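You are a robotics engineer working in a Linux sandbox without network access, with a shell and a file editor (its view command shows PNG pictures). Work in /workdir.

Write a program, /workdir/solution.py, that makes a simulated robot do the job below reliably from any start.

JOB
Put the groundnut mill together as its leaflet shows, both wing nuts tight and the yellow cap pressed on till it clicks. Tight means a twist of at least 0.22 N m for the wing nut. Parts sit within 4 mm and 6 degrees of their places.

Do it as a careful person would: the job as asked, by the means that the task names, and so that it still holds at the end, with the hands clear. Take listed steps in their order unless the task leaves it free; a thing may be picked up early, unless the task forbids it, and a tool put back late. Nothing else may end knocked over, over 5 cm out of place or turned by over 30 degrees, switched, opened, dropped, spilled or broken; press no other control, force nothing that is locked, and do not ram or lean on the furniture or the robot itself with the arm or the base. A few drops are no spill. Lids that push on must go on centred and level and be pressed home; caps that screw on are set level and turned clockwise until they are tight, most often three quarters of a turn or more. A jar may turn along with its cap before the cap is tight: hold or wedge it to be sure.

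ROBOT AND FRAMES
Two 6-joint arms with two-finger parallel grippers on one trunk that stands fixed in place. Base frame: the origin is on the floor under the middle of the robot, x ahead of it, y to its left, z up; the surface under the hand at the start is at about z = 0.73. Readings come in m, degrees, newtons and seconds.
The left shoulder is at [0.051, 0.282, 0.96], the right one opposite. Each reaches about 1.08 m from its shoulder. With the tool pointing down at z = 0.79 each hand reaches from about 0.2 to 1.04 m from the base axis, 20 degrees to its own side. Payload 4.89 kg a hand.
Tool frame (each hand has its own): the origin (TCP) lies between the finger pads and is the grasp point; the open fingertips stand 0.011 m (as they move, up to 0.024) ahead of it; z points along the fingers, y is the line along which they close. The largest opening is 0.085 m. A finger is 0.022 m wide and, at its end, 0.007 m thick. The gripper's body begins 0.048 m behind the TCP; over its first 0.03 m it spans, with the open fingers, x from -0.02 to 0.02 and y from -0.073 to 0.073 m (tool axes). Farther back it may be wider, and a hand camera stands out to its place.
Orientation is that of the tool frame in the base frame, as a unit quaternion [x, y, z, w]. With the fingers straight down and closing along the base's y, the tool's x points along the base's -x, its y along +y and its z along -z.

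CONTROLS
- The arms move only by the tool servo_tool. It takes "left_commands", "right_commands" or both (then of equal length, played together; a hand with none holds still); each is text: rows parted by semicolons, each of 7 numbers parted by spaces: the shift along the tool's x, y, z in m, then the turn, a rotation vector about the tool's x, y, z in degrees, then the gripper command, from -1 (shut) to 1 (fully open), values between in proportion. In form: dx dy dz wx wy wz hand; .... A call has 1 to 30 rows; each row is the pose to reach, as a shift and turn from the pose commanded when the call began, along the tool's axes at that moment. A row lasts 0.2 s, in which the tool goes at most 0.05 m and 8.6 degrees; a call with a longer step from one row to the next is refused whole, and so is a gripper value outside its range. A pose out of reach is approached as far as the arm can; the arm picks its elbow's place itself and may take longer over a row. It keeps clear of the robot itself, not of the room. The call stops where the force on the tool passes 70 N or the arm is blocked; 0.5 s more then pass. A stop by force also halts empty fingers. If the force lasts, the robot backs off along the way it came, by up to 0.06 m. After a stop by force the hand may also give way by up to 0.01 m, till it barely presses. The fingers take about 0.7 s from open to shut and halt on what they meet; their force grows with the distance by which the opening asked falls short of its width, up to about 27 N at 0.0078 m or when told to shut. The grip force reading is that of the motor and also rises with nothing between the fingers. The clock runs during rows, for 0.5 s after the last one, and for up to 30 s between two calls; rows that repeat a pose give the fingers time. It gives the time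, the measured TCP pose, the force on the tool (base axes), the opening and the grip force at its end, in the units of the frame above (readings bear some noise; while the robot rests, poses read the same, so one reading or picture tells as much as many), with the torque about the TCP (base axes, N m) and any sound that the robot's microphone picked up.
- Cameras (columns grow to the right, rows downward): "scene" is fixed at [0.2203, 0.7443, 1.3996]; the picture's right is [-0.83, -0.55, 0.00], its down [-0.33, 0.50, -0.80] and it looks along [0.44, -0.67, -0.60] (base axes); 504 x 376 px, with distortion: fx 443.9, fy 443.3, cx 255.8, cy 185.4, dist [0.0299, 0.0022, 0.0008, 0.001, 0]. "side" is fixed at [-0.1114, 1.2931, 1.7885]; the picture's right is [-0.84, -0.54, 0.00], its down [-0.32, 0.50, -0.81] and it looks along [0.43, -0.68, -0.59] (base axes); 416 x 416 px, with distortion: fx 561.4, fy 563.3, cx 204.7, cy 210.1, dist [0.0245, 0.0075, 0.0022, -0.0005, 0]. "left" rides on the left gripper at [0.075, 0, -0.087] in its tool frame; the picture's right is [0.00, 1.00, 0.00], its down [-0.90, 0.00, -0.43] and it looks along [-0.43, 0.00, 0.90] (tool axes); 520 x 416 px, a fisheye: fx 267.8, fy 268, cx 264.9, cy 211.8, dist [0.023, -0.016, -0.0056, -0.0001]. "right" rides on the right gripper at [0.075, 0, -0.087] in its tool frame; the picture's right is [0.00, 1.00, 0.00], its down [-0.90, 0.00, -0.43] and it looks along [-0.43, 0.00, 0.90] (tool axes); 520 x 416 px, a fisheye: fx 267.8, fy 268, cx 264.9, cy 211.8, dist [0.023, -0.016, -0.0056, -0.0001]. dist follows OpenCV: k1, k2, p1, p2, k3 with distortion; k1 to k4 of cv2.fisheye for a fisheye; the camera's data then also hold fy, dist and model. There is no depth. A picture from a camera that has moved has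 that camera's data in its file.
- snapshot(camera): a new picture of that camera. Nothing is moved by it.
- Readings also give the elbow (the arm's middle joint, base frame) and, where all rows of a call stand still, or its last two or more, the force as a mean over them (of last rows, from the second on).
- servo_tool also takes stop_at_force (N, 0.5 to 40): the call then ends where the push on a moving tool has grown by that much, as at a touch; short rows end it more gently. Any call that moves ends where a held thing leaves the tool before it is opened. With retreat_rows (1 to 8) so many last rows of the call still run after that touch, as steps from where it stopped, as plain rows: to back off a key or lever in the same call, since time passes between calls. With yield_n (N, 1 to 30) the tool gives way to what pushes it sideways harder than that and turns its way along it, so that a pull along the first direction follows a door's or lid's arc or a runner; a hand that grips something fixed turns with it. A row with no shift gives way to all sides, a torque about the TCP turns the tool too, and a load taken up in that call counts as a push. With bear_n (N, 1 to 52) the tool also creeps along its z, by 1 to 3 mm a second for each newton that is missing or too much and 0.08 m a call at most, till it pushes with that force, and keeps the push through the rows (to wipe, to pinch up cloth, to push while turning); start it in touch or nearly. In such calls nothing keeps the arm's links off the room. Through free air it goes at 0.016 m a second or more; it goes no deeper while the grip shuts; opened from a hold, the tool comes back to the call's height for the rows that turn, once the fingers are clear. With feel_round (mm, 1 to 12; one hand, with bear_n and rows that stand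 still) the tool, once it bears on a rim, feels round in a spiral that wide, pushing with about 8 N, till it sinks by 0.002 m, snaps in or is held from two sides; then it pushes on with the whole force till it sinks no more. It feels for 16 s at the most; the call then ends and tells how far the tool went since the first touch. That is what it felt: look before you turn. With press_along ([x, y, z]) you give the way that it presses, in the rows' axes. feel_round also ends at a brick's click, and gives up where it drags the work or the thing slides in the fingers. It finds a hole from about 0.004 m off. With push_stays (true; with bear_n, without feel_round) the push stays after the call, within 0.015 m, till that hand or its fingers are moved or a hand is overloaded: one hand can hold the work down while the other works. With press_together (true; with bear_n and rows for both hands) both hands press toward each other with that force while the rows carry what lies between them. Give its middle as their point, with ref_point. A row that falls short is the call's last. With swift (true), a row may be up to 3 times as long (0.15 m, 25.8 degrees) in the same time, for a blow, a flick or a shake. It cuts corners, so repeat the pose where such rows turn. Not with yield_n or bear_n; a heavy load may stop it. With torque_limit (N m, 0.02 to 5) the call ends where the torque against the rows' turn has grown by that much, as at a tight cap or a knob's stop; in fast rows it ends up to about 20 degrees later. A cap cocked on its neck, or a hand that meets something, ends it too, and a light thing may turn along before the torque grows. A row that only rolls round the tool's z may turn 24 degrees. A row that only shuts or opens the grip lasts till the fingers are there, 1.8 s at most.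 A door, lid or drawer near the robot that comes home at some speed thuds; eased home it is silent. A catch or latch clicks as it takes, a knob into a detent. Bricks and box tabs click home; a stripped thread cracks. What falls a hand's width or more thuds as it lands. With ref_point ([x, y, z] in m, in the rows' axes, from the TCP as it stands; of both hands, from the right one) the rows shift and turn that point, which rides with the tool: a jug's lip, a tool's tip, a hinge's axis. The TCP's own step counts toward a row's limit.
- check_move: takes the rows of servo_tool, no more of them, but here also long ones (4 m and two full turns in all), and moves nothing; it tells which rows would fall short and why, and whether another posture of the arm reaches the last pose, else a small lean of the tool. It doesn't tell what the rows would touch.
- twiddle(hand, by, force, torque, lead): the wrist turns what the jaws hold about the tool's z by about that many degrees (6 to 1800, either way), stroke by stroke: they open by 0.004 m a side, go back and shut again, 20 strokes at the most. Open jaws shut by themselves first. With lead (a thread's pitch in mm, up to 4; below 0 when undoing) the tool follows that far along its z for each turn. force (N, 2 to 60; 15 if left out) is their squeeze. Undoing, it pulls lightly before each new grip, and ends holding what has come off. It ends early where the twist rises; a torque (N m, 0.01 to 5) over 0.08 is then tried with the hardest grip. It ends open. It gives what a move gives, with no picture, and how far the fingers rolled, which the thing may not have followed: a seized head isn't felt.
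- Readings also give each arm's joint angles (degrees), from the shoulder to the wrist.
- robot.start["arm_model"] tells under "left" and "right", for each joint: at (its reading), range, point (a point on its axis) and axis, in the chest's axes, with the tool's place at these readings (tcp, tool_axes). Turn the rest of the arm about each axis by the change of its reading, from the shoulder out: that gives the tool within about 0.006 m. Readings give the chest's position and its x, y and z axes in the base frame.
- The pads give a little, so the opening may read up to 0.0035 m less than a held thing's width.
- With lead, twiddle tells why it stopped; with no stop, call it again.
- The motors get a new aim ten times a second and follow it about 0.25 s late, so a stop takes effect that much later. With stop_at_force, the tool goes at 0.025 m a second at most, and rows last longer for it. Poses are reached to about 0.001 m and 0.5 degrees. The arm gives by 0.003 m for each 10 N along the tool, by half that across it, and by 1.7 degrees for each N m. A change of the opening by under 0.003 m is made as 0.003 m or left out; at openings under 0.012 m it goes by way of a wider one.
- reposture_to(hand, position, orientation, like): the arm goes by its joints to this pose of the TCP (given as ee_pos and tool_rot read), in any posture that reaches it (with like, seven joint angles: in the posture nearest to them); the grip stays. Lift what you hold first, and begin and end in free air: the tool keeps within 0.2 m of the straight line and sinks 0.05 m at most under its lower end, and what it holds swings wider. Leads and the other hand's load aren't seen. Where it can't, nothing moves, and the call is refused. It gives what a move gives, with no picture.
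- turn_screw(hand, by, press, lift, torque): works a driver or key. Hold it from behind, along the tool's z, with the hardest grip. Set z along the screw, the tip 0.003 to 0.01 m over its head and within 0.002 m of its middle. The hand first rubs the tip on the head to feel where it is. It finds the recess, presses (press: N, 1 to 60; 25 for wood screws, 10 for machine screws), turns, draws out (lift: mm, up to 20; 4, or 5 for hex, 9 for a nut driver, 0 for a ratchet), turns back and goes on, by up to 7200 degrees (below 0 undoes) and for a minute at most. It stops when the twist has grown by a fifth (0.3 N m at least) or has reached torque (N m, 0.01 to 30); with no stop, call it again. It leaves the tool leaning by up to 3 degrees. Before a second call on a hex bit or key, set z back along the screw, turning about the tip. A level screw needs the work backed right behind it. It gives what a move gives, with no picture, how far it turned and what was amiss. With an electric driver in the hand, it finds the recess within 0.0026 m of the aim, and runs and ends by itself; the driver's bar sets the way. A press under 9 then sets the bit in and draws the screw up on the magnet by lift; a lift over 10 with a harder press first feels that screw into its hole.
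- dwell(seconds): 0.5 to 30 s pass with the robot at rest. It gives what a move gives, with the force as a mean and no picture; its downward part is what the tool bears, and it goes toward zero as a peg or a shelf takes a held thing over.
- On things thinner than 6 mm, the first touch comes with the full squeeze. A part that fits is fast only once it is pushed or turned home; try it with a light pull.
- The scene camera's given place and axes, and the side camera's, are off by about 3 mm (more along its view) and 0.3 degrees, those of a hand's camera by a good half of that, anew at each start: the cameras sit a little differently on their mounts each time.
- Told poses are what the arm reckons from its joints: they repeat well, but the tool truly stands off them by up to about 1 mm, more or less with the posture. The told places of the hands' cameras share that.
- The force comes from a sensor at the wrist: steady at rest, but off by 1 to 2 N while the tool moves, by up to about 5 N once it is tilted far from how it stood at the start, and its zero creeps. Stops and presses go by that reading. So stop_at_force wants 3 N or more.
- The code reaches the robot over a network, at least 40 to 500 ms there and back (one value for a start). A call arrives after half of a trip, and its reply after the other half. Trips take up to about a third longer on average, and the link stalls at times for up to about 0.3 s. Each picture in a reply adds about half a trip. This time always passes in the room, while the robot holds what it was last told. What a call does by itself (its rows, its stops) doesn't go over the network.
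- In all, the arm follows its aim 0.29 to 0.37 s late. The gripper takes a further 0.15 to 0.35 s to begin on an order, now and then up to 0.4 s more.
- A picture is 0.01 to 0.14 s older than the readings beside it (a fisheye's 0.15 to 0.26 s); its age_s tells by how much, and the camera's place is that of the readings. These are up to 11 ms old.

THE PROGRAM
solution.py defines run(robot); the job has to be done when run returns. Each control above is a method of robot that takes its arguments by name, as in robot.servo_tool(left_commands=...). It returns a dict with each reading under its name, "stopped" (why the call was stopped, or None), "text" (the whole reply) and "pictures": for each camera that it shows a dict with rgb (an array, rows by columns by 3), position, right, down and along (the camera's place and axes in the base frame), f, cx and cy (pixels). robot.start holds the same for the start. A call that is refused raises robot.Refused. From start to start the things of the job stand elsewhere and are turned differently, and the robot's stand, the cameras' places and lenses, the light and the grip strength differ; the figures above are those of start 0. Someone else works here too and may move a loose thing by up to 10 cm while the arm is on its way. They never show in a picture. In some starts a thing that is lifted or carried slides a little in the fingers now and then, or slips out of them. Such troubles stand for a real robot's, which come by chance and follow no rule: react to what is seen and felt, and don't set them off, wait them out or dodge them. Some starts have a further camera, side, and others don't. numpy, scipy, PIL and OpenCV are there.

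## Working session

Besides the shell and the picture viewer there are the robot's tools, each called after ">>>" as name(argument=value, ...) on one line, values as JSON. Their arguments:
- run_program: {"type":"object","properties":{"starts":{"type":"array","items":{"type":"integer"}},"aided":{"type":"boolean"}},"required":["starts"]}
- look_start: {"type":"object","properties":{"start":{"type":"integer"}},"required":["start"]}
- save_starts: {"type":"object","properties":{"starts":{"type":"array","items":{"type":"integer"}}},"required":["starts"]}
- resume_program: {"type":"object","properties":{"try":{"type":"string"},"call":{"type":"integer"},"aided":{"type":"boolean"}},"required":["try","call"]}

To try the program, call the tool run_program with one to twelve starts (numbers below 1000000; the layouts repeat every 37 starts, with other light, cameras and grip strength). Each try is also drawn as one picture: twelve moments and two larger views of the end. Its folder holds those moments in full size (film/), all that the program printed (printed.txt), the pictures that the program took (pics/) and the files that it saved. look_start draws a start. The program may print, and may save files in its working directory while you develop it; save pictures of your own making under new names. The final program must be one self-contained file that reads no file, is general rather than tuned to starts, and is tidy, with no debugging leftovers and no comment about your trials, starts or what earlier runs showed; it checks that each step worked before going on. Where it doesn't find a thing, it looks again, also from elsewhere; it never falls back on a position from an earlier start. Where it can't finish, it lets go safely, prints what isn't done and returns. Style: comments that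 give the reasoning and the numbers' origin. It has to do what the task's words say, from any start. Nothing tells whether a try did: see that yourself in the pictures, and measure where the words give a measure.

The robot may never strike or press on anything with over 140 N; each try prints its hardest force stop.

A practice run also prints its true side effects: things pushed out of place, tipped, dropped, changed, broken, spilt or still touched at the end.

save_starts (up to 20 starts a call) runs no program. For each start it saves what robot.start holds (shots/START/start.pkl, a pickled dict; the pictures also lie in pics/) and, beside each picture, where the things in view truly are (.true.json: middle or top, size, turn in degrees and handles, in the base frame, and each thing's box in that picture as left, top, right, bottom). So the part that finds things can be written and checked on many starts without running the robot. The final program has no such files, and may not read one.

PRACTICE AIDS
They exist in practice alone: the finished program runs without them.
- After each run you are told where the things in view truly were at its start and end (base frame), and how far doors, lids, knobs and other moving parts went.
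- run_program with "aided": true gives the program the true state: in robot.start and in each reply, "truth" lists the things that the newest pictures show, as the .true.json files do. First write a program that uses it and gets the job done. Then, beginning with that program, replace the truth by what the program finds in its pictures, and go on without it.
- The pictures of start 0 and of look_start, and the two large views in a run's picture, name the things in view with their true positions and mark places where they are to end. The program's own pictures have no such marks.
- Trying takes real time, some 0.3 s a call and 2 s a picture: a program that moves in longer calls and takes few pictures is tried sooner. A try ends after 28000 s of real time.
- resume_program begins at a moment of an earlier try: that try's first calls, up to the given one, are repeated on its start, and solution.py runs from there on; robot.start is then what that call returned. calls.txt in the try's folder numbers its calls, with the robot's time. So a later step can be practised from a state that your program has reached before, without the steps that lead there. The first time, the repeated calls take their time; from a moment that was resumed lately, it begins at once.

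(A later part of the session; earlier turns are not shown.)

```bash
cd /workdir; sed -n 331,620p src/i_job.py; cat src/y_debug.py
```

```text
        """Moves a part to a free spot within easy reach, upright. Returns whether it could."""
        def planner(part):
            reserved = self.relief(part, also=[*keep_free, *self.future_mill()])
            return plan_staging(self.grips(part, rough=True), part, self.relief(part), reserved, self.area)

        plan = self.take(part, planner)
        if plan and lean(self.put_down(plan.grip.arm, plan.goal).pose) > 0.1:
            self.survey()
        return plan is not None

    def make_room(self, part):
        """Moves the neighbour that keeps the hands from a part."""
        def blame(other):
            frees = bool(find_grips(self.arms, part, self.relief(part, other), rough=True))
            return not burdens(other, part), not frees, part.distance(other.skin).min()

        for other in sorted(neighbours(part, self.loose, 0.18), key=blame):
            if other.kind is not SPINDLE and self.stage(other, [part.skin + 0.05 * way for way in (X, -X, Y, -Y)]):
                return
        raise Retry(f'there is no way to take the {part.kind.name}')

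    # Assembling

    def seat_pose(self, seat, near=None):
        """The seat's pose; with near, at that one of its turns which is nearest to that pose."""
        pose = self.mill[0].pose @ shift(seat.x, 0, seat.z)
        if seat.kind in (SPINDLE, *ON_HEXAGON, CAP):
            guide = self.mounted(BUSH if seat.kind is SPINDLE else SPINDLE).pose
            pose[:2, 3] = guide[:2, 3]
            if seat.kind is not SPINDLE:
                pose = pose @ turn(UP, wrap(yaw_of(guide) - yaw_of(pose), 60))
        if near is None:
            return pose
        off = yaw_of(near) - yaw_of(pose)
        period = 60 if seat.kind is CRANK else 0 if seat.kind is NUT else seat.kind.period
        return pose @ turn(UP, off - wrap(off, period) if period else off)

    def seating_plan(self, part, seat):
        # The crank goes on along the bridge, as the leaflet shows it.
        step = 180 if seat.kind is CRANK else 15 if seat.kind is NUT else seat.kind.period or 15
        goals = [self.seat_pose(seat) @ turn(UP, yaw) for yaw in range(0, 360, step)]
        return plan_seating(self.grips(part), seat, goals, self.relief(part))

    def is_on_both_posts(self, arm):
        """The eyes' chamfers guide a bar from 2 mm off. An eye that is farther off stays on its post's tip
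        and swings the bar between the pads, with too little force to feel; but the camera sees it."""
        if arm.foot > POST_TOP - 0.005:
            arm.touch(arm.foot - POST_TOP + 0.007, force=9)
        self.check_load(arm, arm.look())
        return arm.foot < POST_TOP - 0.004 and lean(arm.held.pose) < 2.5

    def lower(self, arm, seat, goal, rise):
        """Lowers the held part by touch, and returns whether it got well past all its entries."""
        end, low_enough = seat.z + (rise if rise > 0.0015 else -0.004), seat.z + rise + 0.003
        through, is_bar = max(low_enough, seat.entries[-1] - 0.02), seat.kind in BARS
        # Each leg begins by making up for what the last one strayed.
        for z in [*[entry + 0.004 for entry in seat.entries[1:]], POST_TOP - 0.007 if is_bar else end]:
            if arm.bring([raised(goal, z - seat.z)], CREEP, stop_at_force=4):
                break
        if is_bar and not self.is_on_both_posts(arm):
            return False
        twists = [15, -30, 45] if seat.kind in ON_HEXAGON else [] if is_bar else [0]
        for _ in range(8):
            note('lowered', foot=arm.foot, through=low_enough, arm=arm)  #dbg
            start = arm.foot
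            if start < low_enough:
                return True
            if start > through and not is_bar:
                arm.press(8, 3, feel_round=4)
            if arm.foot > end + 0.001:
                arm.touch(arm.foot - end, force=4 if arm.foot > through and not is_bar else 8)
            if arm.foot > start - 0.003:
                if not twists or arm.foot < through:
                    break
                arm.lift(0.003)
                self.turn_load(arm, twists.pop(0))
                arm.touch(arm.foot - end)
        note('lowered', foot=arm.foot, through=through, arm=arm)  #dbg
        return arm.foot < through

    def turn_load(self, arm, degrees):
        """Turns the held part about its own axis."""
        arm.bring([arm.held.pose @ turn(UP, a) for a in np.linspace(0, degrees, 2 + int(abs(degrees) / 5))[1:]], STEADY)

    def insert(self, seat, plan):
        arm, above = plan.grip.arm, seat.entries[0] + 0.008 - seat.z
        arm.travel(raised(self.seat_pose(seat, plan.goal), above) @ inverse(arm.load.pose), self.relief())
        self.seat_in_doubt = True
        for attempt, yaw in enumerate((0, 0, 1, -1)):
            view = arm.look()
            self.check_load(arm, view)
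            self.check_base(view, arm.held)
            aside = self.random.uniform(-0.0007, 0.0007, 2) * (attempt > 1)
            goal = self.seat_pose(seat, plan.goal) @ shift(*aside) @ turn(UP, yaw)
            arm.settle(raised(goal, above) @ inverse(arm.load.pose))
            if self.lower(arm, seat, goal, plan.rise):
                return
            # An eye that is cocked on a post comes free if the bar is first levelled about its other end.
            level = arm.foot - seat.z + POSTS[1] * np.sin(np.radians(lean(arm.held.pose)))
            if arm.bring([raised(goal, min(level, above)), raised(goal, above)], CREEP, stop_at_force=12):
                break
        raise Retry(f'the {seat.kind.name} does not go in')

    def fill(self, seat):
        """One move toward filling the seat: puts its part in, or brings that where it can be taken from."""
        def urgency(part):
            others = [p for p in self.loose if p.kind is not part.kind]
            return (part.pose[2, 3] < TABLE + seat.z + 0.004 or length(part.middle[:2] - self.seat_pose(seat)[:2, 3]) > 0.02,
                    not any(burdens(part, p) for p in neighbours(part, others, 0.15)),
                    min([1, *[p.distance(part.skin).min() for p in others]]))

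        candidates = sorted((p for p in self.loose if p.kind is seat.kind), key=urgency)
        if not candidates:
            self.fallen.add(seat.kind)
            self.mirages, self.seat_in_doubt = self.mirages[1:], True
            raise Retry(f'the {seat.kind.name} is not to be seen')
        for part in candidates:
            plan = self.take(part, lambda p: self.seating_plan(p, seat), for_mill=True)
            if plan:
                break
        else:
            if not any(self.stage(part) for part in candidates):
                self.make_room(candidates[0])
            return
        arm = plan.grip.arm
        self.insert(seat, plan)
        if seat.kind is CRANK:
            self.turn_load(arm, wrap(yaw_of(self.mill[0].pose) - yaw_of(arm.held.pose), 180))
        part = self.let_go(arm, plan.grip.opening)
        if seat.kind in ON_HEXAGON:
            spindle = self.mounted(SPINDLE)
            spindle.pose = spindle.pose @ turn(UP, wrap(yaw_of(part.pose) - yaw_of(spindle.pose), 60))
        self.mill.append(Part(seat.kind, self.seat_pose(seat, part.pose)))
        if not self.check_seat(arm, part.pose):
            self.fallen.add(seat.kind)
            raise Retry(f'the {seat.kind.name} is not in its seat')

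    def tighten(self, nut):
        """Runs a wing nut down in half turns, then tightens it in small steps against the wrist's reading.

        At the edge of its reach the hand leans by a few degrees; the pads then rock on the nut like a universal joint.
        """
        hold, seated = HOLDS[NUT], TABLE + self.seat.z - THREAD
        arm = self.arm_for(nut.middle + 0.04 * UP)
        if arm is not self.studied_by:
            self.study_mill(arm)
        poses = [raised(nut.pose, 0.015) @ grip_pose((0, 0, hold.height), yaw, 0, hold.width) for yaw in hold.yaws]
        over = arm.leaned(max(poses, key=lambda p: (arm.posture(p)[2] < 160, arm.posture(p)[2])), fingertip(hold.width) - 0.003)
        if over is None:
            raise Retry('the wing nut is out of reach')
        arm.travel(over, self.relief(), round(hold.width + 2 * hold.gap, 3))
        self.seat_in_doubt = True
        self.close_on(arm, raised(over, 0.012 * np.sin(np.radians(lean(over))) - 0.015), NUT, hold.width)
        turned, zero, lowest = 0.0, arm.twist, arm.pose[2, 3] + seated - nut.pose[2, 3] + 0.0005

        def regrip():
            """Half a turn back the wings stand as before."""
            arm.set_fingers(WINGS_FREE)
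            arm.roll(-180, sink=arm.pose[2, 3] - lowest if turned > 500 else 0.0)
            arm.set_fingers(0.0)
            if abs(arm.opening - hold.width) > 0.004:
                arm.set_fingers(WINGS_FREE)
                raise Retry('the fingers lost the wing nut')

        # It is pressed lightly until the thread has caught, and turned more slowly toward the end.
        while turned < 3600:
            before = arm.posture(arm.pose)[2]
            if before < -15:
                regrip()
                continue
            stroke, pressing = min(180, before + 160), {'bear_n': 4} if turned < 500 else {}
            stopped = arm.roll(stroke, 22 if turned < 1500 else 9, PITCH * stroke / 360, torque_limit=0.12, **pressing)
            turned += before - arm.posture(arm.pose)[2]
            note('stroke', arm=arm, turned=turned, zero=zero)  #dbg
            if stopped and abs(arm.twist - zero) > 0.08:
                break
        for _ in range(60):
            if abs(arm.twist - zero) > TIGHT_NUT:
                break
            if arm.posture(arm.pose)[2] < -MOST_ROLL + 4:
                regrip()
            arm.roll(3)
        tight = abs(arm.twist - zero) > TIGHT_NUT
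        note('tight', arm=arm, zero=float(arm.twist - zero), turned=turned)  #dbg
        arm.set_fingers(WINGS_FREE)
        arm.lift(0.03)
        if not tight:
            raise Retry('the wing nut does not get tight')
        if not self.check_seat(arm) or self.mill[-1].pose[2, 3] > seated + 0.004:
            self.seat_in_doubt = True
            raise Retry('the wing nut is not down on the bridge')

    def press_cap(self, cap):
        """Presses the cap home with the shut fingertips; its catch takes about 14 N."""
        arm = self.active
        tips = cap.pose[:3, 3] + (CAP.height + 0.008) * UP
        over = arm.aimed(tips + fingertip(0) * UP, np.copysign(90, arm.posture(arm.pose)[2]))
        if arm.spare(over) < 0:
            # A leaning hand presses with its nearer finger, whose middle lies 5 mm off its own.
            over = arm.leaned(shift(*0.005 * arm.posture(over)[0]) @ over, fingertip(0))
        if over is None:
            raise Retry('the cap is out of reach')
        arm.travel(over, self.relief(), 0.0)
        arm.touch(0.018)
        for force in (24, 34):
            arm.press(force, 10)
            top = apply(arm.pose, fingertip(0) * UP)[2] - TABLE
            note('pressed', arm=arm, clicked=arm.snapped, top=top)  #dbg
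            if arm.snapped:
                break
        arm.lift(0.04)
        if not arm.snapped and abs(top - CAP_HOME) > 0.0015:
            self.seat_in_doubt = True
            raise Retry('the cap has not clicked')

    def advance(self):
        if len(self.mill) > self.done + 1:
            if self.seat.kind is NUT:
                self.tighten(self.mill[-1])
            elif self.seat.kind is CAP:
                self.press_cap(self.mill[-1])
            self.done += 1
            self.setbacks = 0
        # Once the pan has left its place there is room for what has to come out from behind the mill.
        elif self.done < 2 or not any(self.stage(part) for part in self.hemmed_in if part in self.loose):
            for arm in self.arms:
                arm.snapped = False
            self.fill(self.seat)

    def recover(self):
        """Frees the hands, and has a new look at the seat or at everything."""
        for arm in self.arms:
            if arm.load:
                self.put_back(arm)
        if self.seat_in_doubt:
            arm = self.arm_for(self.seat_pose(self.seat)[:3, 3] + 0.05 * UP)
            try:
                if self.check_seat(arm):
                    return
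            except Retry:
                self.survey()
                self.check_seat(arm)
                return
        self.survey()

    def run(self):
        step = self.survey
        step = resumed(self, step)  #dbg
        for _ in range(100):
            try:
                checkpoint(self, step)  #dbg
                step()
                if self.done == len(SEATS):
                    return
                step = self.advance
            except Retry as trouble:
                print(f'Trying again: {trouble}.')
                note('retry', why=str(trouble))  #dbg
                if isinstance(trouble, Slipped):
                    self.fallen.add(trouble.kind)
                self.setbacks += 1
                if self.setbacks > 7:
                    raise GiveUp(trouble)
                step = self.recover
        raise GiveUp('it takes too many moves')

    def finish(self):
        """Puts down what a hand still holds, and takes both hands out of the way."""
        for arm in sorted(self.arms, key=lambda a: a is not self.active):
            with contextlib.suppress(Retry):
                if arm.load:
                    self.put_back(arm)
            with contextlib.suppress(Retry):
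                self.park(arm)


def run(robot):
    job = Job(robot)
    try:
        job.run()
        print('The mill is together.')
    except GiveUp as why:
        print(f'Not done, because {why}. Still to mount:', ', '.join(seat.kind.name for seat in SEATS[job.done:]))
    job.finish()


# ---- development only
import pickle, time, traceback
np.set_printoptions(precision=4, suppress=True, linewidth=250)
LOG = open('log.txt', 'w')
DBG = dict(t=0.0, n=0, truth=[], records=[], calls=0)
NAMES = {'base': 'mill base', 'pan': 'paste pan', 'bush': 'spindle bush', 'spindle': 'mill spindle', 'burr': 'grinding burr', 'worm': 'feed worm',
         'spacer': 'post spacer', 'plate': 'grinding plate', 'hopper': 'mill hopper', 'bridge': 'mill bridge', 'wing nut': 'wing nut',
         'crank': 'mill crank', 'cap': 'spindle cap'}


def log(*a):
    print('%6.1f' % DBG['t'], *a, file=LOG, flush=True)


def note_call(arm, steps, options, reply):
    DBG['t'] = reply['time_s']; DBG['calls'] += 1
    extra = [l[:150] for l in reply['text'].split('\n') if not l.startswith(('left_', 'right_', 'chest', 'time_s', 'left joints', 'right joints', 'stops so far'))]
    extra = ['F' if 'as much as was asked' in e else e for e in extra]
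    log('   .', DBG['calls'] + DBG['n'], arm.name[0], len(steps), arm.pose[:3, 3], 'roll %.1f tilt %.1f' % (arm.posture(arm.pose)[2], 180 - lean(arm.pose)), 'w %.4f' % arm.opening,
        'F', reply[arm.name + '_force'], 'tw %.2f' % arm.twist, list(options), extra or '')


def note_view(arm, reply):
    view = View(reply['pictures'][arm.name], arm)
    DBG['n'] += 1
    view.id, view.truth = DBG['n'], reply.get('truth') or []
    pic = dict(reply['pictures'][arm.name]); pic['rgb'] = cv2.imencode('.png', pic['rgb'])[1]
    pickle.dump(dict(pic=pic, arm=arm.name, pose=arm.pose, opening=arm.opening, mount=arm.mount, truth=view.truth), open('v%03d.pkl' % view.id, 'wb'))
    return view


def versus(part, views):
    c = [t for v in views for t in v.truth if t['name'] == NAMES.get(part.kind.name)]
    if not c:
        return ''
    t = min(c, key=lambda t: length(part.middle - t['centre']))
    yaw = ' yaw %.1f' % wrap(heading(part.pose[:3, 0]) - t['yaw'], part.kind.period) if part.kind.period else ''
    return 'ERR %s%s tilt %s/%.1f' % (((part.middle - t['centre']) * 1000).round(1), yaw, t['tilt'], lean(part.pose))


def note(tag, **k):
    part, views, msg = k.get('part'), k.get('views', []), ''
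    if part is not None:
        msg += '%s %s' % (part.kind.name, part.middle)
    if 'support' in k:
        msg += ' sup %.2f' % k['support']
    if 'before' in k:
        d = part.middle - Part(part.kind, k['before']).middle
        if 'arm' in k:
            d = d @ k['arm'].pose[:3, :3]
        R = part.pose[:3, :3] @ k['before'][:3, :3].T
        msg += ' moved %s rot %s' % ((d * 1000).round(1), (Rotation.from_matrix(R).as_rotvec(degrees=True) @ (k['arm'].pose[:3, :3] if 'arm' in k else np.eye(3))).round(1))
    if part is not None and views:
        msg += ' ' + versus(part, views)
    if tag == 'plan':
        p = k['plan']; g = p.grip; T = p.goal @ inverse(g.held.pose)
        msg += ' %s cost %.1f/%.1f tilt %.0f->%.0f roll %.0f->%.0f rise %.3f goal %s' % (g.arm.name, g.cost, p.cost, 180 - lean(g.pose), 180 - lean(T), g.arm.posture(g.pose)[2], g.arm.posture(T)[2], p.rise, p.goal[:3, 3])
    if tag == 'survey':
        DBG['survey'] = views
    if tag == 'found':
        job = k['job']
        for p in job.parts:
            msg += '\n          %s %s lean %.0f %s' % (p.kind.name, p.middle, lean(p.pose), versus(p, DBG['survey']))
        msg += '\n          hemmed ' + str([(p.kind.name, p.middle.round(3)) for p in job.hemmed_in])
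        DBG['job'] = job
    for key in ('why', 'miss', 'colour', 'foot', 'through', 'turned', 'zero', 'clicked', 'top'):
        if key in k:
            msg += ' %s %s' % (key, round(k[key], 4) if isinstance(k[key], float) else k[key])
    log(tag.upper(), msg, [v.id for v in views][:4] or '', 'cpu %.0f' % time.process_time())
    job = DBG.get('job')
    DBG['records'].append(dict(tag=tag, t=DBG['t'], views=[v.id for v in views], part=part and (part.kind.name, part.pose), before=k.get('before'), support=k.get('support'), extra={a: b for a, b in k.items() if isinstance(b, (float, str, bool))},
                               mill=job and [(p.kind.name, p.pose) for p in job.mill], loose=job and [(p.kind.name, p.pose) for p in job.loose + job.holder],
                               surfaces=job.surfaces.astype(np.float32) if tag == 'found' else None))


RESUME = None
STATES = {}


def freeze(o):
    if isinstance(o, Kind): return ('#kind', o.name)
    if isinstance(o, Part): return ('#part', id(o), o.kind.name, o.pose.copy(), o.studied)
    if isinstance(o, Arm): return ('#arm', o.name)
    if isinstance(o, (list, set)): return type(o)(freeze(x) for x in o)
    return copy.deepcopy(o) if isinstance(o, np.random.Generator) else o


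def checkpoint(job, step):
    calls = DBG['calls'] + DBG['n']
    STATES[calls] = dict(job={k: freeze(v) for k, v in vars(job).items()}, step=step.__name__, dbg={k: DBG[k] for k in ('t', 'n', 'calls')},
                         arms=[{k: freeze(v) for k, v in vars(a).items() if k != 'robot'} for a in job.arms])
    if step.__name__ == 'recover' or len(job.mill) <= job.done + 1 or job.seat.kind in (NUT, CAP):
        log('STEP', calls, step.__name__, job.done, job.seat.kind.name)


def resumed(job, step):
    return getattr(job, RESUME['step']) if RESUME else step


real_init = Job.__init__


def thawing_init(job, robot):
    if not RESUME:
        return real_init(job, robot)
    kinds = {k.name: k for k in globals().values() if isinstance(k, Kind)}
    arms, parts = {n: Arm.__new__(Arm) for n in ('left', 'right')}, {}

    def thaw(o):
        if isinstance(o, tuple) and o and isinstance(o[0], str):
            if o[0] == '#kind': return kinds[o[1]]
            if o[0] == '#arm': return arms[o[1]]
            p = parts.setdefault(o[1], Part(kinds[o[2]], o[3])); p.studied = o[4]
            return p
        return type(o)(thaw(x) for x in o) if isinstance(o, (list, set)) else o
    for d in RESUME['arms']:
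        vars(arms[d['name']]).update({k: thaw(v) for k, v in d.items()}, robot=robot)
    vars(job).update({k: thaw(v) for k, v in RESUME['job'].items()})
    DBG.update(RESUME['dbg'], job=job, survey=[])


Job.__init__ = thawing_init
real_run = run


def run(robot):
    try:
        real_run(robot)
    except BaseException:
        log(traceback.format_exc())
        print(traceback.format_exc()[-600:])
    pickle.dump(DBG['records'], open('records.pkl', 'wb'))
    pickle.dump(STATES, open('states.pkl', 'wb'))
    log('END')
```

>>> run_program(starts=[34,7,33,6,0,4,15,25], aided=true)

```text
start 34: the program ran to its end; ended at 1716 s after 692 calls; force stops 0; side effects: none; picture: runs/027_start34/film.png
truly, at the start (base frame, m): mill base middle [0.86, 0.148, 0.823], turned -6.0 degrees; paste pan middle [0.87, 0.365, 0.747], turned -91.0 degrees; spindle bush middle [0.571, 0.482, 0.748], turned 158.0 degrees; mill spindle middle [0.834, -0.003, 0.843], turned -90.0 degrees; grinding burr middle [0.59, 0.331, 0.737], turned 73.0 degrees; feed worm middle [0.767, 0.457, 0.75], turned -12.0 degrees; post spacer middle [0.715, 0.089, 0.762], turned 149.0 degrees; post spacer middle [0.866, 0.263, 0.762], turned -42.0 degrees; post spacer middle [0.961, 0.052, 0.762], turned -111.0 degrees; post spacer middle [0.725, -0.041, 0.762], turned -51.0 degrees; grinding plate middle [0.697, 0.175, 0.736], turned -88.0 degrees; mill hopper middle [0.703, 0.367, 0.76], turned 163.0 degrees; mill bridge middle [0.589, 0.197, 0.736], turned -103.0 degrees; mill crank middle [0.641, -0.056, 0.759], turned 167.0 degrees; wing nut middle [0.656, 0.039, 0.739], turned 106.0 degrees; wing nut middle [1.02, -0.085, 0.739], turned 57.0 degrees
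truly, at the end (base frame, m): mill base middle [0.86, 0.148, 0.823], turned -6.0 degrees; paste pan middle [0.86, 0.148, 0.761], turned -113.0 degrees; spindle bush middle [0.86, 0.148, 0.767], turned 122.0 degrees; mill spindle middle [0.86, 0.148, 0.852], turned -74.0 degrees; grinding burr middle [0.86, 0.148, 0.799], turned 45.0 degrees; feed worm middle [0.86, 0.147, 0.826], turned -14.0 degrees; post spacer middle [0.928, 0.141, 0.776], turned 169.0 degrees; post spacer middle [0.793, 0.155, 0.853], turned -52.0 degrees; post spacer middle [0.928, 0.141, 0.853], turned -103.0 degrees; post spacer middle [0.793, 0.155, 0.776], turned -55.0 degrees; grinding plate middle [0.86, 0.148, 0.814], turned -6.0 degrees; mill hopper middle [0.861, 0.148, 0.841], turned 139.0 degrees; mill bridge middle [0.861, 0.148, 0.891], turned 174.0 degrees; mill crank middle [0.818, 0.158, 0.952], turned 166.0 degrees; wing nut middle [0.928, 0.141, 0.906], turned 105.0 degrees; wing nut middle [0.793, 0.155, 0.906], turned 55.0 degrees
Trying again: the base is not where it was.
Trying again: the hopper is not where it was.
The mill is together.

start 7: the program ran to its end; ended at 1750 s after 808 calls; force stops 1, the hardest at 70 N; side effects: none; picture: runs/027_start7/film.png
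truly, at the start (base frame, m): mill base middle [0.865, 0.075, 0.823], turned -90.0 degrees; paste pan middle [0.896, 0.291, 0.747], turned 37.0 degrees; spindle bush middle [0.962, 0.157, 0.748], turned -124.0 degrees; mill spindle middle [0.914, -0.145, 0.843], turned -89.0 degrees; grinding burr middle [0.643, 0.217, 0.737], turned 135.0 degrees; feed worm middle [0.729, 0.218, 0.75], turned -123.0 degrees; post spacer middle [0.705, 0.118, 0.762], turned 113.0 degrees; post spacer middle [0.968, 0.013, 0.762], turned 144.0 degrees; post spacer middle [0.924, -0.038, 0.762], turned 9.0 degrees; post spacer middle [0.726, 0.069, 0.774], turned -127.0 degrees; grinding plate middle [0.749, 0.072, 0.736], turned -89.0 degrees; mill hopper middle [0.749, 0.325, 0.76], turned 84.0 degrees; mill bridge middle [0.647, 0.066, 0.736], turned -98.0 degrees; mill crank middle [0.687, -0.093, 0.759], turned -99.0 degrees; wing nut middle [0.997, 0.089, 0.739], turned -8.0 degrees; wing nut middle [0.813, -0.124, 0.739], turned 141.0 degrees
truly, at the end (base frame, m): mill base middle [0.865, 0.075, 0.823], turned -90.0 degrees; paste pan middle [0.865, 0.074, 0.761], turned 22.0 degrees; spindle bush middle [0.865, 0.075, 0.767], turned -60.0 degrees; mill spindle middle [0.865, 0.075, 0.852], turned -52.0 degrees; grinding burr middle [0.865, 0.075, 0.798], turned 131.0 degrees; feed worm middle [0.865, 0.075, 0.826], turned -118.0 degrees; post spacer middle [0.865, 0.143, 0.776], turned 105.0 degrees; post spacer middle [0.865, 0.007, 0.853], turned 144.0 degrees; post spacer middle [0.865, 0.143, 0.853], turned -50.0 degrees; post spacer middle [0.865, 0.007, 0.776], turned -110.0 degrees; grinding plate middle [0.866, 0.075, 0.814], turned -90.0 degrees; mill hopper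 middle [0.865, 0.075, 0.841], turned 70.0 degrees; mill bridge middle [0.865, 0.075, 0.891], turned -90.0 degrees; mill crank middle [0.687, -0.093, 0.759], turned -99.0 degrees; wing nut middle [0.997, 0.089, 0.739], turned -8.0 degrees; wing nut middle [0.865, 0.007, 0.906], turned 120.0 degrees
Trying again: there is no way to take the wing nut.
Trying again: the wing nut is not to be seen.
Trying again: the wing nut is not to be seen.
Trying again: the wing nut is not to be seen.
Trying again: the right arm met something.
Trying again: the wing nut is not to be seen.
Trying again: the wing nut is not to be seen.
Trying again: there is no way to take the wing nut.
Not done, because there is no way to take the wing nut. Still to mount: wing nut, crank, cap

start 33: the program ran to its end; ended at 1037 s after 483 calls; force stops 0; side effects: none; picture: runs/027_start33/film.png
truly, at the start (base frame, m): mill base middle [0.878, 0.117, 0.823], turned -90.0 degrees; paste pan middle [0.907, 0.328, 0.747], turned -20.0 degrees; spindle bush middle [0.854, -0.006, 0.748], turned -8.0 degrees; mill spindle middle [0.846, -0.136, 0.843], turned -91.0 degrees; grinding burr middle [0.61, 0.265, 0.737], turned 107.0 degrees; feed worm middle [0.692, 0.189, 0.75], turned 59.0 degrees; post spacer middle [0.68, -0.038, 0.762], turned -116.0 degrees; post spacer middle [0.963, -0.121, 0.762], turned -36.0 degrees; post spacer middle [0.622, 0.019, 0.762], turned 39.0 degrees; post spacer middle [0.614, -0.199, 0.762], turned 133.0 degrees; grinding plate middle [0.717, 0.038, 0.736], turned -86.0 degrees; mill hopper middle [0.767, 0.298, 0.76], turned -90.0 degrees; mill bridge middle [0.596, 0.107, 0.736], turned -67.0 degrees; mill crank middle [0.697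, -0.142, 0.759], turned -66.0 degrees; wing nut middle [0.605, -0.131, 0.739], turned -135.0 degrees; wing nut middle [0.942, -0.042, 0.739], turned 5.0 degrees
truly, at the end (base frame, m): mill base middle [0.878, 0.117, 0.823], turned -90.0 degrees; paste pan middle [0.878, 0.118, 0.761], turned -35.0 degrees; spindle bush middle [0.878, 0.118, 0.767], turned 6.0 degrees; mill spindle middle [0.846, -0.136, 0.843], turned -91.0 degrees; grinding burr middle [0.61, 0.265, 0.737], turned 107.0 degrees; feed worm middle [0.692, 0.189, 0.75], turned 59.0 degrees; post spacer middle [0.68, -0.038, 0.762], turned -116.0 degrees; post spacer middle [0.735, -0.099, 0.762], turned -36.0 degrees; post spacer middle [0.622, 0.019, 0.762], turned 39.0 degrees; post spacer middle [0.614, -0.199, 0.762], turned 133.0 degrees; grinding plate middle [0.717, 0.038, 0.736], turned -86.0 degrees; mill hopper middle [0.767, 0.298, 0.76], turned -90.0 degrees; mill bridge middle [0.596, 0.107, 0.736], turned -67.0 degrees; mill crank middle [0.697, -0.142, 0.759], turned -66.0 degrees; wing nut middle [0.605, -0.131, 0.739], turned -135.0 degrees; wing nut middle [0.751, 0.17, 0.739], turned 51.0 degrees
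Trying again: the spindle is not where it was.
Trying again: the spindle is not where it was.
Trying again: the spindle is not to be seen.
Trying again: there is no way to take the spindle.
Trying again: there is no way to take the spindle.
Trying again: there is no way to take the spindle.
Trying again: there is no way to take the spindle.
Trying again: there is no way to take the spindle.
Not done, because there is no way to take the spindle. Still to mount: spindle, burr, worm, spacer, spacer, plate, hopper, spacer, spacer, bridge, wing nut, wing nut, crank, cap

start 6: the program ran to its end; ended at 1606 s after 726 calls; force stops 0; side effects: none; picture: runs/027_start6/film.png
truly, at the start (base frame, m): mill base middle [0.855, 0.003, 0.823], turned -95.0 degrees; paste pan middle [0.875, 0.27, 0.747], turned 75.0 degrees; spindle bush middle [0.623, 0.298, 0.748], turned -92.0 degrees; mill spindle middle [0.85, -0.18, 0.843], turned -90.0 degrees; grinding burr middle [0.628, 0.197, 0.737], turned 2.0 degrees; feed worm middle [0.567, 0.302, 0.75], turned 148.0 degrees; post spacer middle [0.581, 0.125, 0.762], turned -58.0 degrees; post spacer middle [0.658, -0.005, 0.774], turned -150.0 degrees; post spacer middle [0.936, -0.23, 0.762], turned 169.0 degrees; post spacer middle [0.762, -0.09, 0.762], turned -132.0 degrees; grinding plate middle [0.681, -0.023, 0.736], turned -83.0 degrees; mill hopper middle [0.735, 0.267, 0.76], turned 83.0 degrees; mill bridge middle [0.6, 0.025, 0.736], turned -90.0 degrees; mill crank middle [0.653, -0.198, 0.759], turned -179.0 degrees; wing nut middle [0.962, 0.133, 0.739], turned 7.0 degrees; wing nut middle [0.599, -0.116, 0.739], turned 59.0 degrees
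truly, at the end (base frame, m): mill base middle [0.855, 0.003, 0.823], turned -95.0 degrees; paste pan middle [0.855, 0.003, 0.761], turned 55.0 degrees; spindle bush middle [0.855, 0.003, 0.767], turned -118.0 degrees; mill spindle middle [0.855, 0.002, 0.852], turned -87.0 degrees; grinding burr middle [0.854, 0.002, 0.799], turned -26.0 degrees; feed worm middle [0.854, 0.002, 0.826], turned 94.0 degrees; post spacer middle [0.861, 0.07, 0.776], turned -69.0 degrees; post spacer middle [0.848, -0.065, 0.776], turned -149.0 degrees; post spacer middle [0.861, 0.07, 0.853], turned -163.0 degrees; post spacer middle [0.848, -0.066, 0.853], turned -139.0 degrees; grinding plate middle [0.855, 0.003, 0.814], turned -95.0 degrees; mill hopper middle [0.855, 0.003, 0.841], turned 63.0 degrees; mill bridge middle [0.855, 0.003, 0.891], turned -95.0 degrees; mill crank middle [0.857, -0.041, 0.952], turned -87.0 degrees; wing nut middle [0.861, 0.07, 0.906], turned -38.0 degrees; wing nut middle [0.848, -0.065, 0.906], turned 26.0 degrees
Trying again: the bush slipped out of the fingers.
Trying again: the base is not where it was.
The mill is together.

start 0: the program ran to its end; ended at 1565 s after 699 calls; force stops 0; side effects: none; picture: runs/027_start0/film.png
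truly, at the start (base frame, m): mill base middle [0.756, 0.148, 0.823], turned -89.0 degrees; paste pan middle [0.822, 0.354, 0.747], turned -29.0 degrees; spindle bush middle [0.891, 0.162, 0.748], turned 90.0 degrees; mill spindle middle [0.81, -0.058, 0.843], turned -95.0 degrees; grinding burr middle [0.559, 0.392, 0.737], turned -104.0 degrees; feed worm middle [0.512, 0.303, 0.75], turned -180.0 degrees; post spacer middle [0.504, -0.05, 0.762], turned -5.0 degrees; post spacer middle [0.775, -0.16, 0.762], turned -173.0 degrees; post spacer middle [0.915, -0.046, 0.762], turned -109.0 degrees; post spacer middle [0.707, -0.099, 0.762], turned 104.0 degrees; grinding plate middle [0.637, 0.149, 0.736], turned -89.0 degrees; mill hopper middle [0.668, 0.352, 0.76], turned -89.0 degrees; mill bridge middle [0.539, 0.077, 0.736], turned 72.0 degrees; mill crank middle [0.596, -0.092, 0.759], turned 1.0 degrees; wing nut middle [0.908, 0.077, 0.739], turned -84.0 degrees; wing nut middle [0.521, -0.146, 0.739], turned 160.0 degrees
truly, at the end (base frame, m): mill base middle [0.756, 0.148, 0.823], turned -89.0 degrees; paste pan middle [0.755, 0.148, 0.761], turned -43.0 degrees; spindle bush middle [0.756, 0.148, 0.767], turned 98.0 degrees; mill spindle middle [0.756, 0.148, 0.852], turned -81.0 degrees; grinding burr middle [0.755, 0.148, 0.799], turned -22.0 degrees; feed worm middle [0.755, 0.148, 0.826], turned 160.0 degrees; post spacer middle [0.757, 0.08, 0.776], turned -10.0 degrees; post spacer middle [0.755, 0.216, 0.853], turned -134.0 degrees; post spacer middle [0.757, 0.08, 0.853], turned -83.0 degrees; post spacer middle [0.755, 0.216, 0.776], turned 130.0 degrees; grinding plate middle [0.756, 0.148, 0.814], turned -89.0 degrees; mill hopper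 middle [0.755, 0.148, 0.841], turned -98.0 degrees; mill bridge middle [0.756, 0.148, 0.891], turned 91.0 degrees; mill crank middle [0.749, 0.191, 0.952], turned 99.0 degrees; wing nut middle [0.754, 0.216, 0.906], turned -103.0 degrees; wing nut middle [0.757, 0.08, 0.906], turned 152.0 degrees
Trying again: the burr slipped out of the fingers.
Trying again: the wing nut slipped out of the fingers.
The mill is together.

start 4: the program ran to its end; ended at 1562 s after 717 calls; force stops 0; side effects: none; picture: runs/027_start4/film.png
truly, at the start (base frame, m): mill base middle [0.798, 0.169, 0.823], turned -93.0 degrees; paste pan middle [0.919, 0.357, 0.747], turned 175.0 degrees; spindle bush middle [0.828, 0.4, 0.748], turned -90.0 degrees; mill spindle middle [0.804, -0.047, 0.843], turned -93.0 degrees; grinding burr middle [0.587, 0.444, 0.737], turned -144.0 degrees; feed worm middle [0.936, 0.131, 0.75], turned 74.0 degrees; post spacer middle [0.63, 0.187, 0.762], turned 7.0 degrees; post spacer middle [0.66, 0.123, 0.762], turned -27.0 degrees; post spacer middle [0.873, 0.05, 0.762], turned 17.0 degrees; post spacer middle [0.909, 0.055, 0.762], turned 57.0 degrees; grinding plate middle [0.685, 0.175, 0.736], turned -90.0 degrees; mill hopper middle [0.72, 0.347, 0.76], turned -120.0 degrees; mill bridge middle [0.6, 0.175, 0.736], turned -90.0 degrees; mill crank middle [0.666, -0.025, 0.759], turned 78.0 degrees; wing nut middle [0.912, -0.049, 0.739], turned 148.0 degrees; wing nut middle [0.557, -0.024, 0.739], turned 120.0 degrees
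truly, at the end (base frame, m): mill base middle [0.798, 0.169, 0.823], turned -93.0 degrees; paste pan middle [0.798, 0.168, 0.761], turned 158.0 degrees; spindle bush middle [0.798, 0.169, 0.767], turned -106.0 degrees; mill spindle middle [0.798, 0.17, 0.852], turned -36.0 degrees; grinding burr middle [0.798, 0.169, 0.799], turned -154.0 degrees; feed worm middle [0.798, 0.17, 0.826], turned 86.0 degrees; post spacer middle [0.801, 0.238, 0.776], turned 21.0 degrees; post spacer middle [0.795, 0.101, 0.776], turned -34.0 degrees; post spacer middle [0.795, 0.101, 0.853], turned 14.0 degrees; post spacer middle [0.801, 0.237, 0.853], turned 70.0 degrees; grinding plate middle [0.798, 0.169, 0.814], turned -92.0 degrees; mill hopper middle [0.799, 0.168, 0.841], turned -140.0 degrees; mill bridge middle [0.798, 0.169, 0.891], turned -92.0 degrees; mill crank middle [0.802, 0.213, 0.952], turned 84.0 degrees; wing nut middle [0.801, 0.237, 0.906], turned -169.0 degrees; wing nut middle [0.795, 0.101, 0.906], turned 74.0 degrees
Trying again: the base is not where it was.
Trying again: the wing nut slipped out of the fingers.
Trying again: the left hand met something.
The mill is together.

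start 15: the program ran to its end; ended at 1432 s after 640 calls; force stops 0; side effects: none; picture: runs/027_start15/film.png
truly, at the start (base frame, m): mill base middle [0.765, 0.125, 0.823], turned -90.0 degrees; paste pan middle [0.807, 0.292, 0.747], turned 2.0 degrees; spindle bush middle [0.566, 0.35, 0.748], turned 30.0 degrees; mill spindle middle [0.806, -0.087, 0.843], turned -90.0 degrees; grinding burr middle [0.517, 0.429, 0.737], turned -72.0 degrees; feed worm middle [0.502, 0.242, 0.75], turned -63.0 degrees; post spacer middle [0.711, 0.007, 0.739], turned -120.0 degrees; post spacer middle [0.543, 0.062, 0.762], turned 86.0 degrees; post spacer middle [0.622, 0.112, 0.774], turned 120.0 degrees; post spacer middle [0.713, -0.067, 0.762], turned 111.0 degrees; grinding plate middle [0.647, 0.124, 0.736], turned -87.0 degrees; mill hopper middle [0.659, 0.291, 0.76], turned -82.0 degrees; mill bridge middle [0.528, 0.115, 0.736], turned -95.0 degrees; mill crank middle [0.499, -0.048, 0.759], turned -97.0 degrees; wing nut middle [0.899, 0.07, 0.739], turned 82.0 degrees; wing nut middle [0.673, -0.005, 0.739], turned 145.0 degrees
truly, at the end (base frame, m): mill base middle [0.764, 0.125, 0.823], turned -91.0 degrees; paste pan middle [0.764, 0.126, 0.761], turned -21.0 degrees; spindle bush middle [0.764, 0.125, 0.767], turned 17.0 degrees; mill spindle middle [0.764, 0.125, 0.852], turned -38.0 degrees; grinding burr middle [0.764, 0.125, 0.799], turned -94.0 degrees; feed worm middle [0.765, 0.125, 0.826], turned -37.0 degrees; post spacer middle [0.764, 0.058, 0.853], turned 25.0 degrees; post spacer middle [0.765, 0.193, 0.776], turned 99.0 degrees; post spacer middle [0.764, 0.057, 0.776], turned 119.0 degrees; post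 spacer middle [0.765, 0.193, 0.853], turned 125.0 degrees; grinding plate middle [0.765, 0.125, 0.814], turned -91.0 degrees; mill hopper middle [0.764, 0.125, 0.841], turned -99.0 degrees; mill bridge middle [0.765, 0.125, 0.891], turned -91.0 degrees; mill crank middle [0.759, 0.082, 0.952], turned -97.0 degrees; wing nut middle [0.765, 0.193, 0.906], turned 59.0 degrees; wing nut middle [0.764, 0.057, 0.906], turned 123.0 degrees
Trying again: the wing nut slipped out of the fingers.
The mill is together.

start 25: the program ran to its end; ended at 1532 s after 602 calls; force stops 0; side effects: none; picture: runs/027_start25/film.png
truly, at the start (base frame, m): mill base middle [0.817, 0.064, 0.823], turned -87.0 degrees; paste pan middle [0.879, 0.336, 0.747], turned -82.0 degrees; spindle bush middle [0.714, 0.204, 0.748], turned -77.0 degrees; mill spindle middle [0.838, -0.122, 0.843], turned -75.0 degrees; grinding burr middle [0.89, 0.214, 0.737], turned -164.0 degrees; feed worm middle [0.662, 0.206, 0.75], turned 94.0 degrees; post spacer middle [0.654, -0.034, 0.762], turned -110.0 degrees; post spacer middle [0.973, -0.077, 0.762], turned -78.0 degrees; post spacer middle [0.727, 0.144, 0.739], turned 128.0 degrees; post spacer middle [0.972, 0.061, 0.762], turned 165.0 degrees; grinding plate middle [0.682, 0.079, 0.736], turned -84.0 degrees; mill hopper middle [0.653, 0.306, 0.76], turned 146.0 degrees; mill bridge middle [0.597, 0.085, 0.736], turned -86.0 degrees; mill crank middle [0.712, -0.108, 0.759], turned -91.0 degrees; wing nut middle [0.921, 0.104, 0.739], turned 56.0 degrees; wing nut middle [0.582, -0.06, 0.739], turned -176.0 degrees
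truly, at the end (base frame, m): mill base middle [0.817, 0.064, 0.823], turned -87.0 degrees; paste pan middle [0.817, 0.063, 0.761], turned -96.0 degrees; spindle bush middle [0.817, 0.064, 0.767], turned -89.0 degrees; mill spindle middle [0.816, 0.063, 0.852], turned -25.0 degrees; grinding burr middle [0.816, 0.064, 0.799], turned 158.0 degrees; feed worm middle [0.816, 0.064, 0.826], turned 94.0 degrees; post spacer middle [0.813, 0.132, 0.776], turned -79.0 degrees; post spacer middle [0.814, 0.132, 0.853], turned -46.0 degrees; post spacer middle [0.82, -0.004, 0.776], turned -41.0 degrees; post spacer middle [0.82, -0.004, 0.853], turned -163.0 degrees; grinding plate middle [0.817, 0.064, 0.814], turned -87.0 degrees; mill hopper middle [0.816, 0.064, 0.841], turned 133.0 degrees; mill bridge middle [0.817, 0.064, 0.891], turned -87.0 degrees; mill crank middle [0.82, 0.02, 0.952], turned -85.0 degrees; wing nut middle [0.813, 0.132, 0.906], turned -68.0 degrees; wing nut middle [0.82, -0.004, 0.906], turned 168.0 degrees
The mill is together.
```

```bash
cd /workdir; cat summ.py lg.py; python3 summ.py 027 | cut -c1-220 | head -150
```

```text
"""python3 summ.py RUN [v]: one short report for each start of a run"""
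import sys,glob,re
for d in sorted(glob.glob(f'/workdir/runs/{sys.argv[1]}_*'),key=lambda d:int(d.split('start')[-1])):
    try: L=open(d+'/log.txt').read().split('\n')
    except OSError: print(d,'no log'); continue
    ev=[]; feel=0; cur=''
    for l in L:
        w=l.split()
        if len(w)<2: continue
        if w[1]=='.':
            if 'feel_round' in l: feel+=1
            if 'heard: thud' in l: ev.append(f'thud@{w[0][:-2]}({cur})')
            continue
        if w[1]=='PLAN': cur=w[2]
        if w[1]=='RETRY': ev.append('\n    %s R: %s;'%(w[0][:-2],re.sub(r' +cpu.*','',l.split(' why ')[1])[:90]))
        if w[1]=='TIGHT': ev.append('nut(%s)'%re.sub(r' +cpu.*','',l.split('TIGHT')[1]).strip().replace('turned ','').replace('zero ',''))
        if 'Error' in l: ev.append('\n    '+l[:200])
    t=[l.split()[0] for l in L if l.split()[1:2]==['END']]
    print(d.split('start')[-1],'t',t,'feel',feel,open(d+'/printed.txt').read().strip().split('\n')[-1][:110],' '.join(ev))
"""python3 lg.py RUN START t0 t1 [notags|tag regex]"""
import sys,re
run,s,t0,t1=sys.argv[1],sys.argv[2],float(sys.argv[3]),float(sys.argv[4]); pat=sys.argv[5] if len(sys.argv)>5 else ''
keep=False
for l in open(f'/workdir/runs/{run}_start{s}/log.txt'):
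    m=re.match(r' *(\d+\.\d) ',l)
    if m: keep=t0<=float(m.group(1))<=t1 and (re.search(pat,l) if pat else ' SETTLE' not in l)
    if keep:
        l=re.sub(r' +cpu.*','',l.rstrip()).replace("'stop_at_force'",'S').replace("'bear_n', 'press_along', 'feel_round'",'feel').replace("'bear_n', 'press_along'",'press').replace('the left tool went since the first touch','went').replace('the right tool went since the first touch','went')
        l=re.sub(r'stopped in row \d+ \(\w+ hand\): ','',l); l=re.sub(r'; the commanded pose.*?\'','\'',l); l=l.replace(' []','').replace("it sank and bears again, or is held from two sides",'sank')
        print(re.sub(r' +',' ',l).replace('[ ','[').replace(' ]',']')[:230])
0 t ['1565.3'] feel 5 The mill is together. 
    256 R: the burr slipped out of the fingers; nut(2165.8597 -0.36) 
    1142 R: the wing nut slipped out of the fingers; nut(2164.7914 -0.4403)
4 t ['1562.2'] feel 6 The mill is together. 
    539 R: the base is not where it was; 
    886 R: the wing nut slipped out of the fingers; 
    887 R: the left hand met something; nut(2169.6282 -0.3405) nut(2171.3737 -0.4104)
6 t ['1605.7'] feel 4 The mill is together. 
    119 R: the bush slipped out of the fingers; 
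    840 R: the base is not where it was; nut(2169.4054 -0.3703) nut(2166.709 -0.3599)
7 t ['1750.2'] feel 8 Not done, because there is no way to take the wing nut. Still to mount: wing nut, crank, cap nut(2156.6827 -0.3965) 
    1121 R: there is no way to take the wing nut; 
    1189 R: the wing nut is not to be seen; 
    1283 R: the wing nut is not to be seen; 
    1378 R: the wing nut is not to be seen; 
    1489 R: the right arm met something; 
    1554 R: the wing nut is not to be seen; 
    1639 R: the wing nut is not to be seen; 
    1735 R: there is no way to take the wing nut;
15 t ['1431.8'] feel 2 The mill is together. nut(2162.7687 -0.3605) 
    1006 R: the wing nut slipped out of the fingers; nut(2165.3202 -0.3704)
25 t ['1532.0'] feel 2 The mill is together. nut(2166.5837 -0.4803) nut(2167.1142 -0.3469)
33 t ['1036.9'] feel 2 Not done, because there is no way to take the spindle. Still to mount: spindle, burr, worm, spacer, spacer, pl 
    221 R: the spindle is not where it was; 
    326 R: the spindle is not where it was; 
    400 R: the spindle is not to be seen; 
    599 R: there is no way to take the spindle; 
    700 R: there is no way to take the spindle; 
    810 R: there is no way to take the spindle; 
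    917 R: there is no way to take the spindle; 
    1026 R: there is no way to take the spindle;
34 t ['1716.4'] feel 4 The mill is together. 
    622 R: the base is not where it was; 
    767 R: the hopper is not where it was; nut(2170.5474 -0.3418) nut(2173.4065 -0.3485)
```

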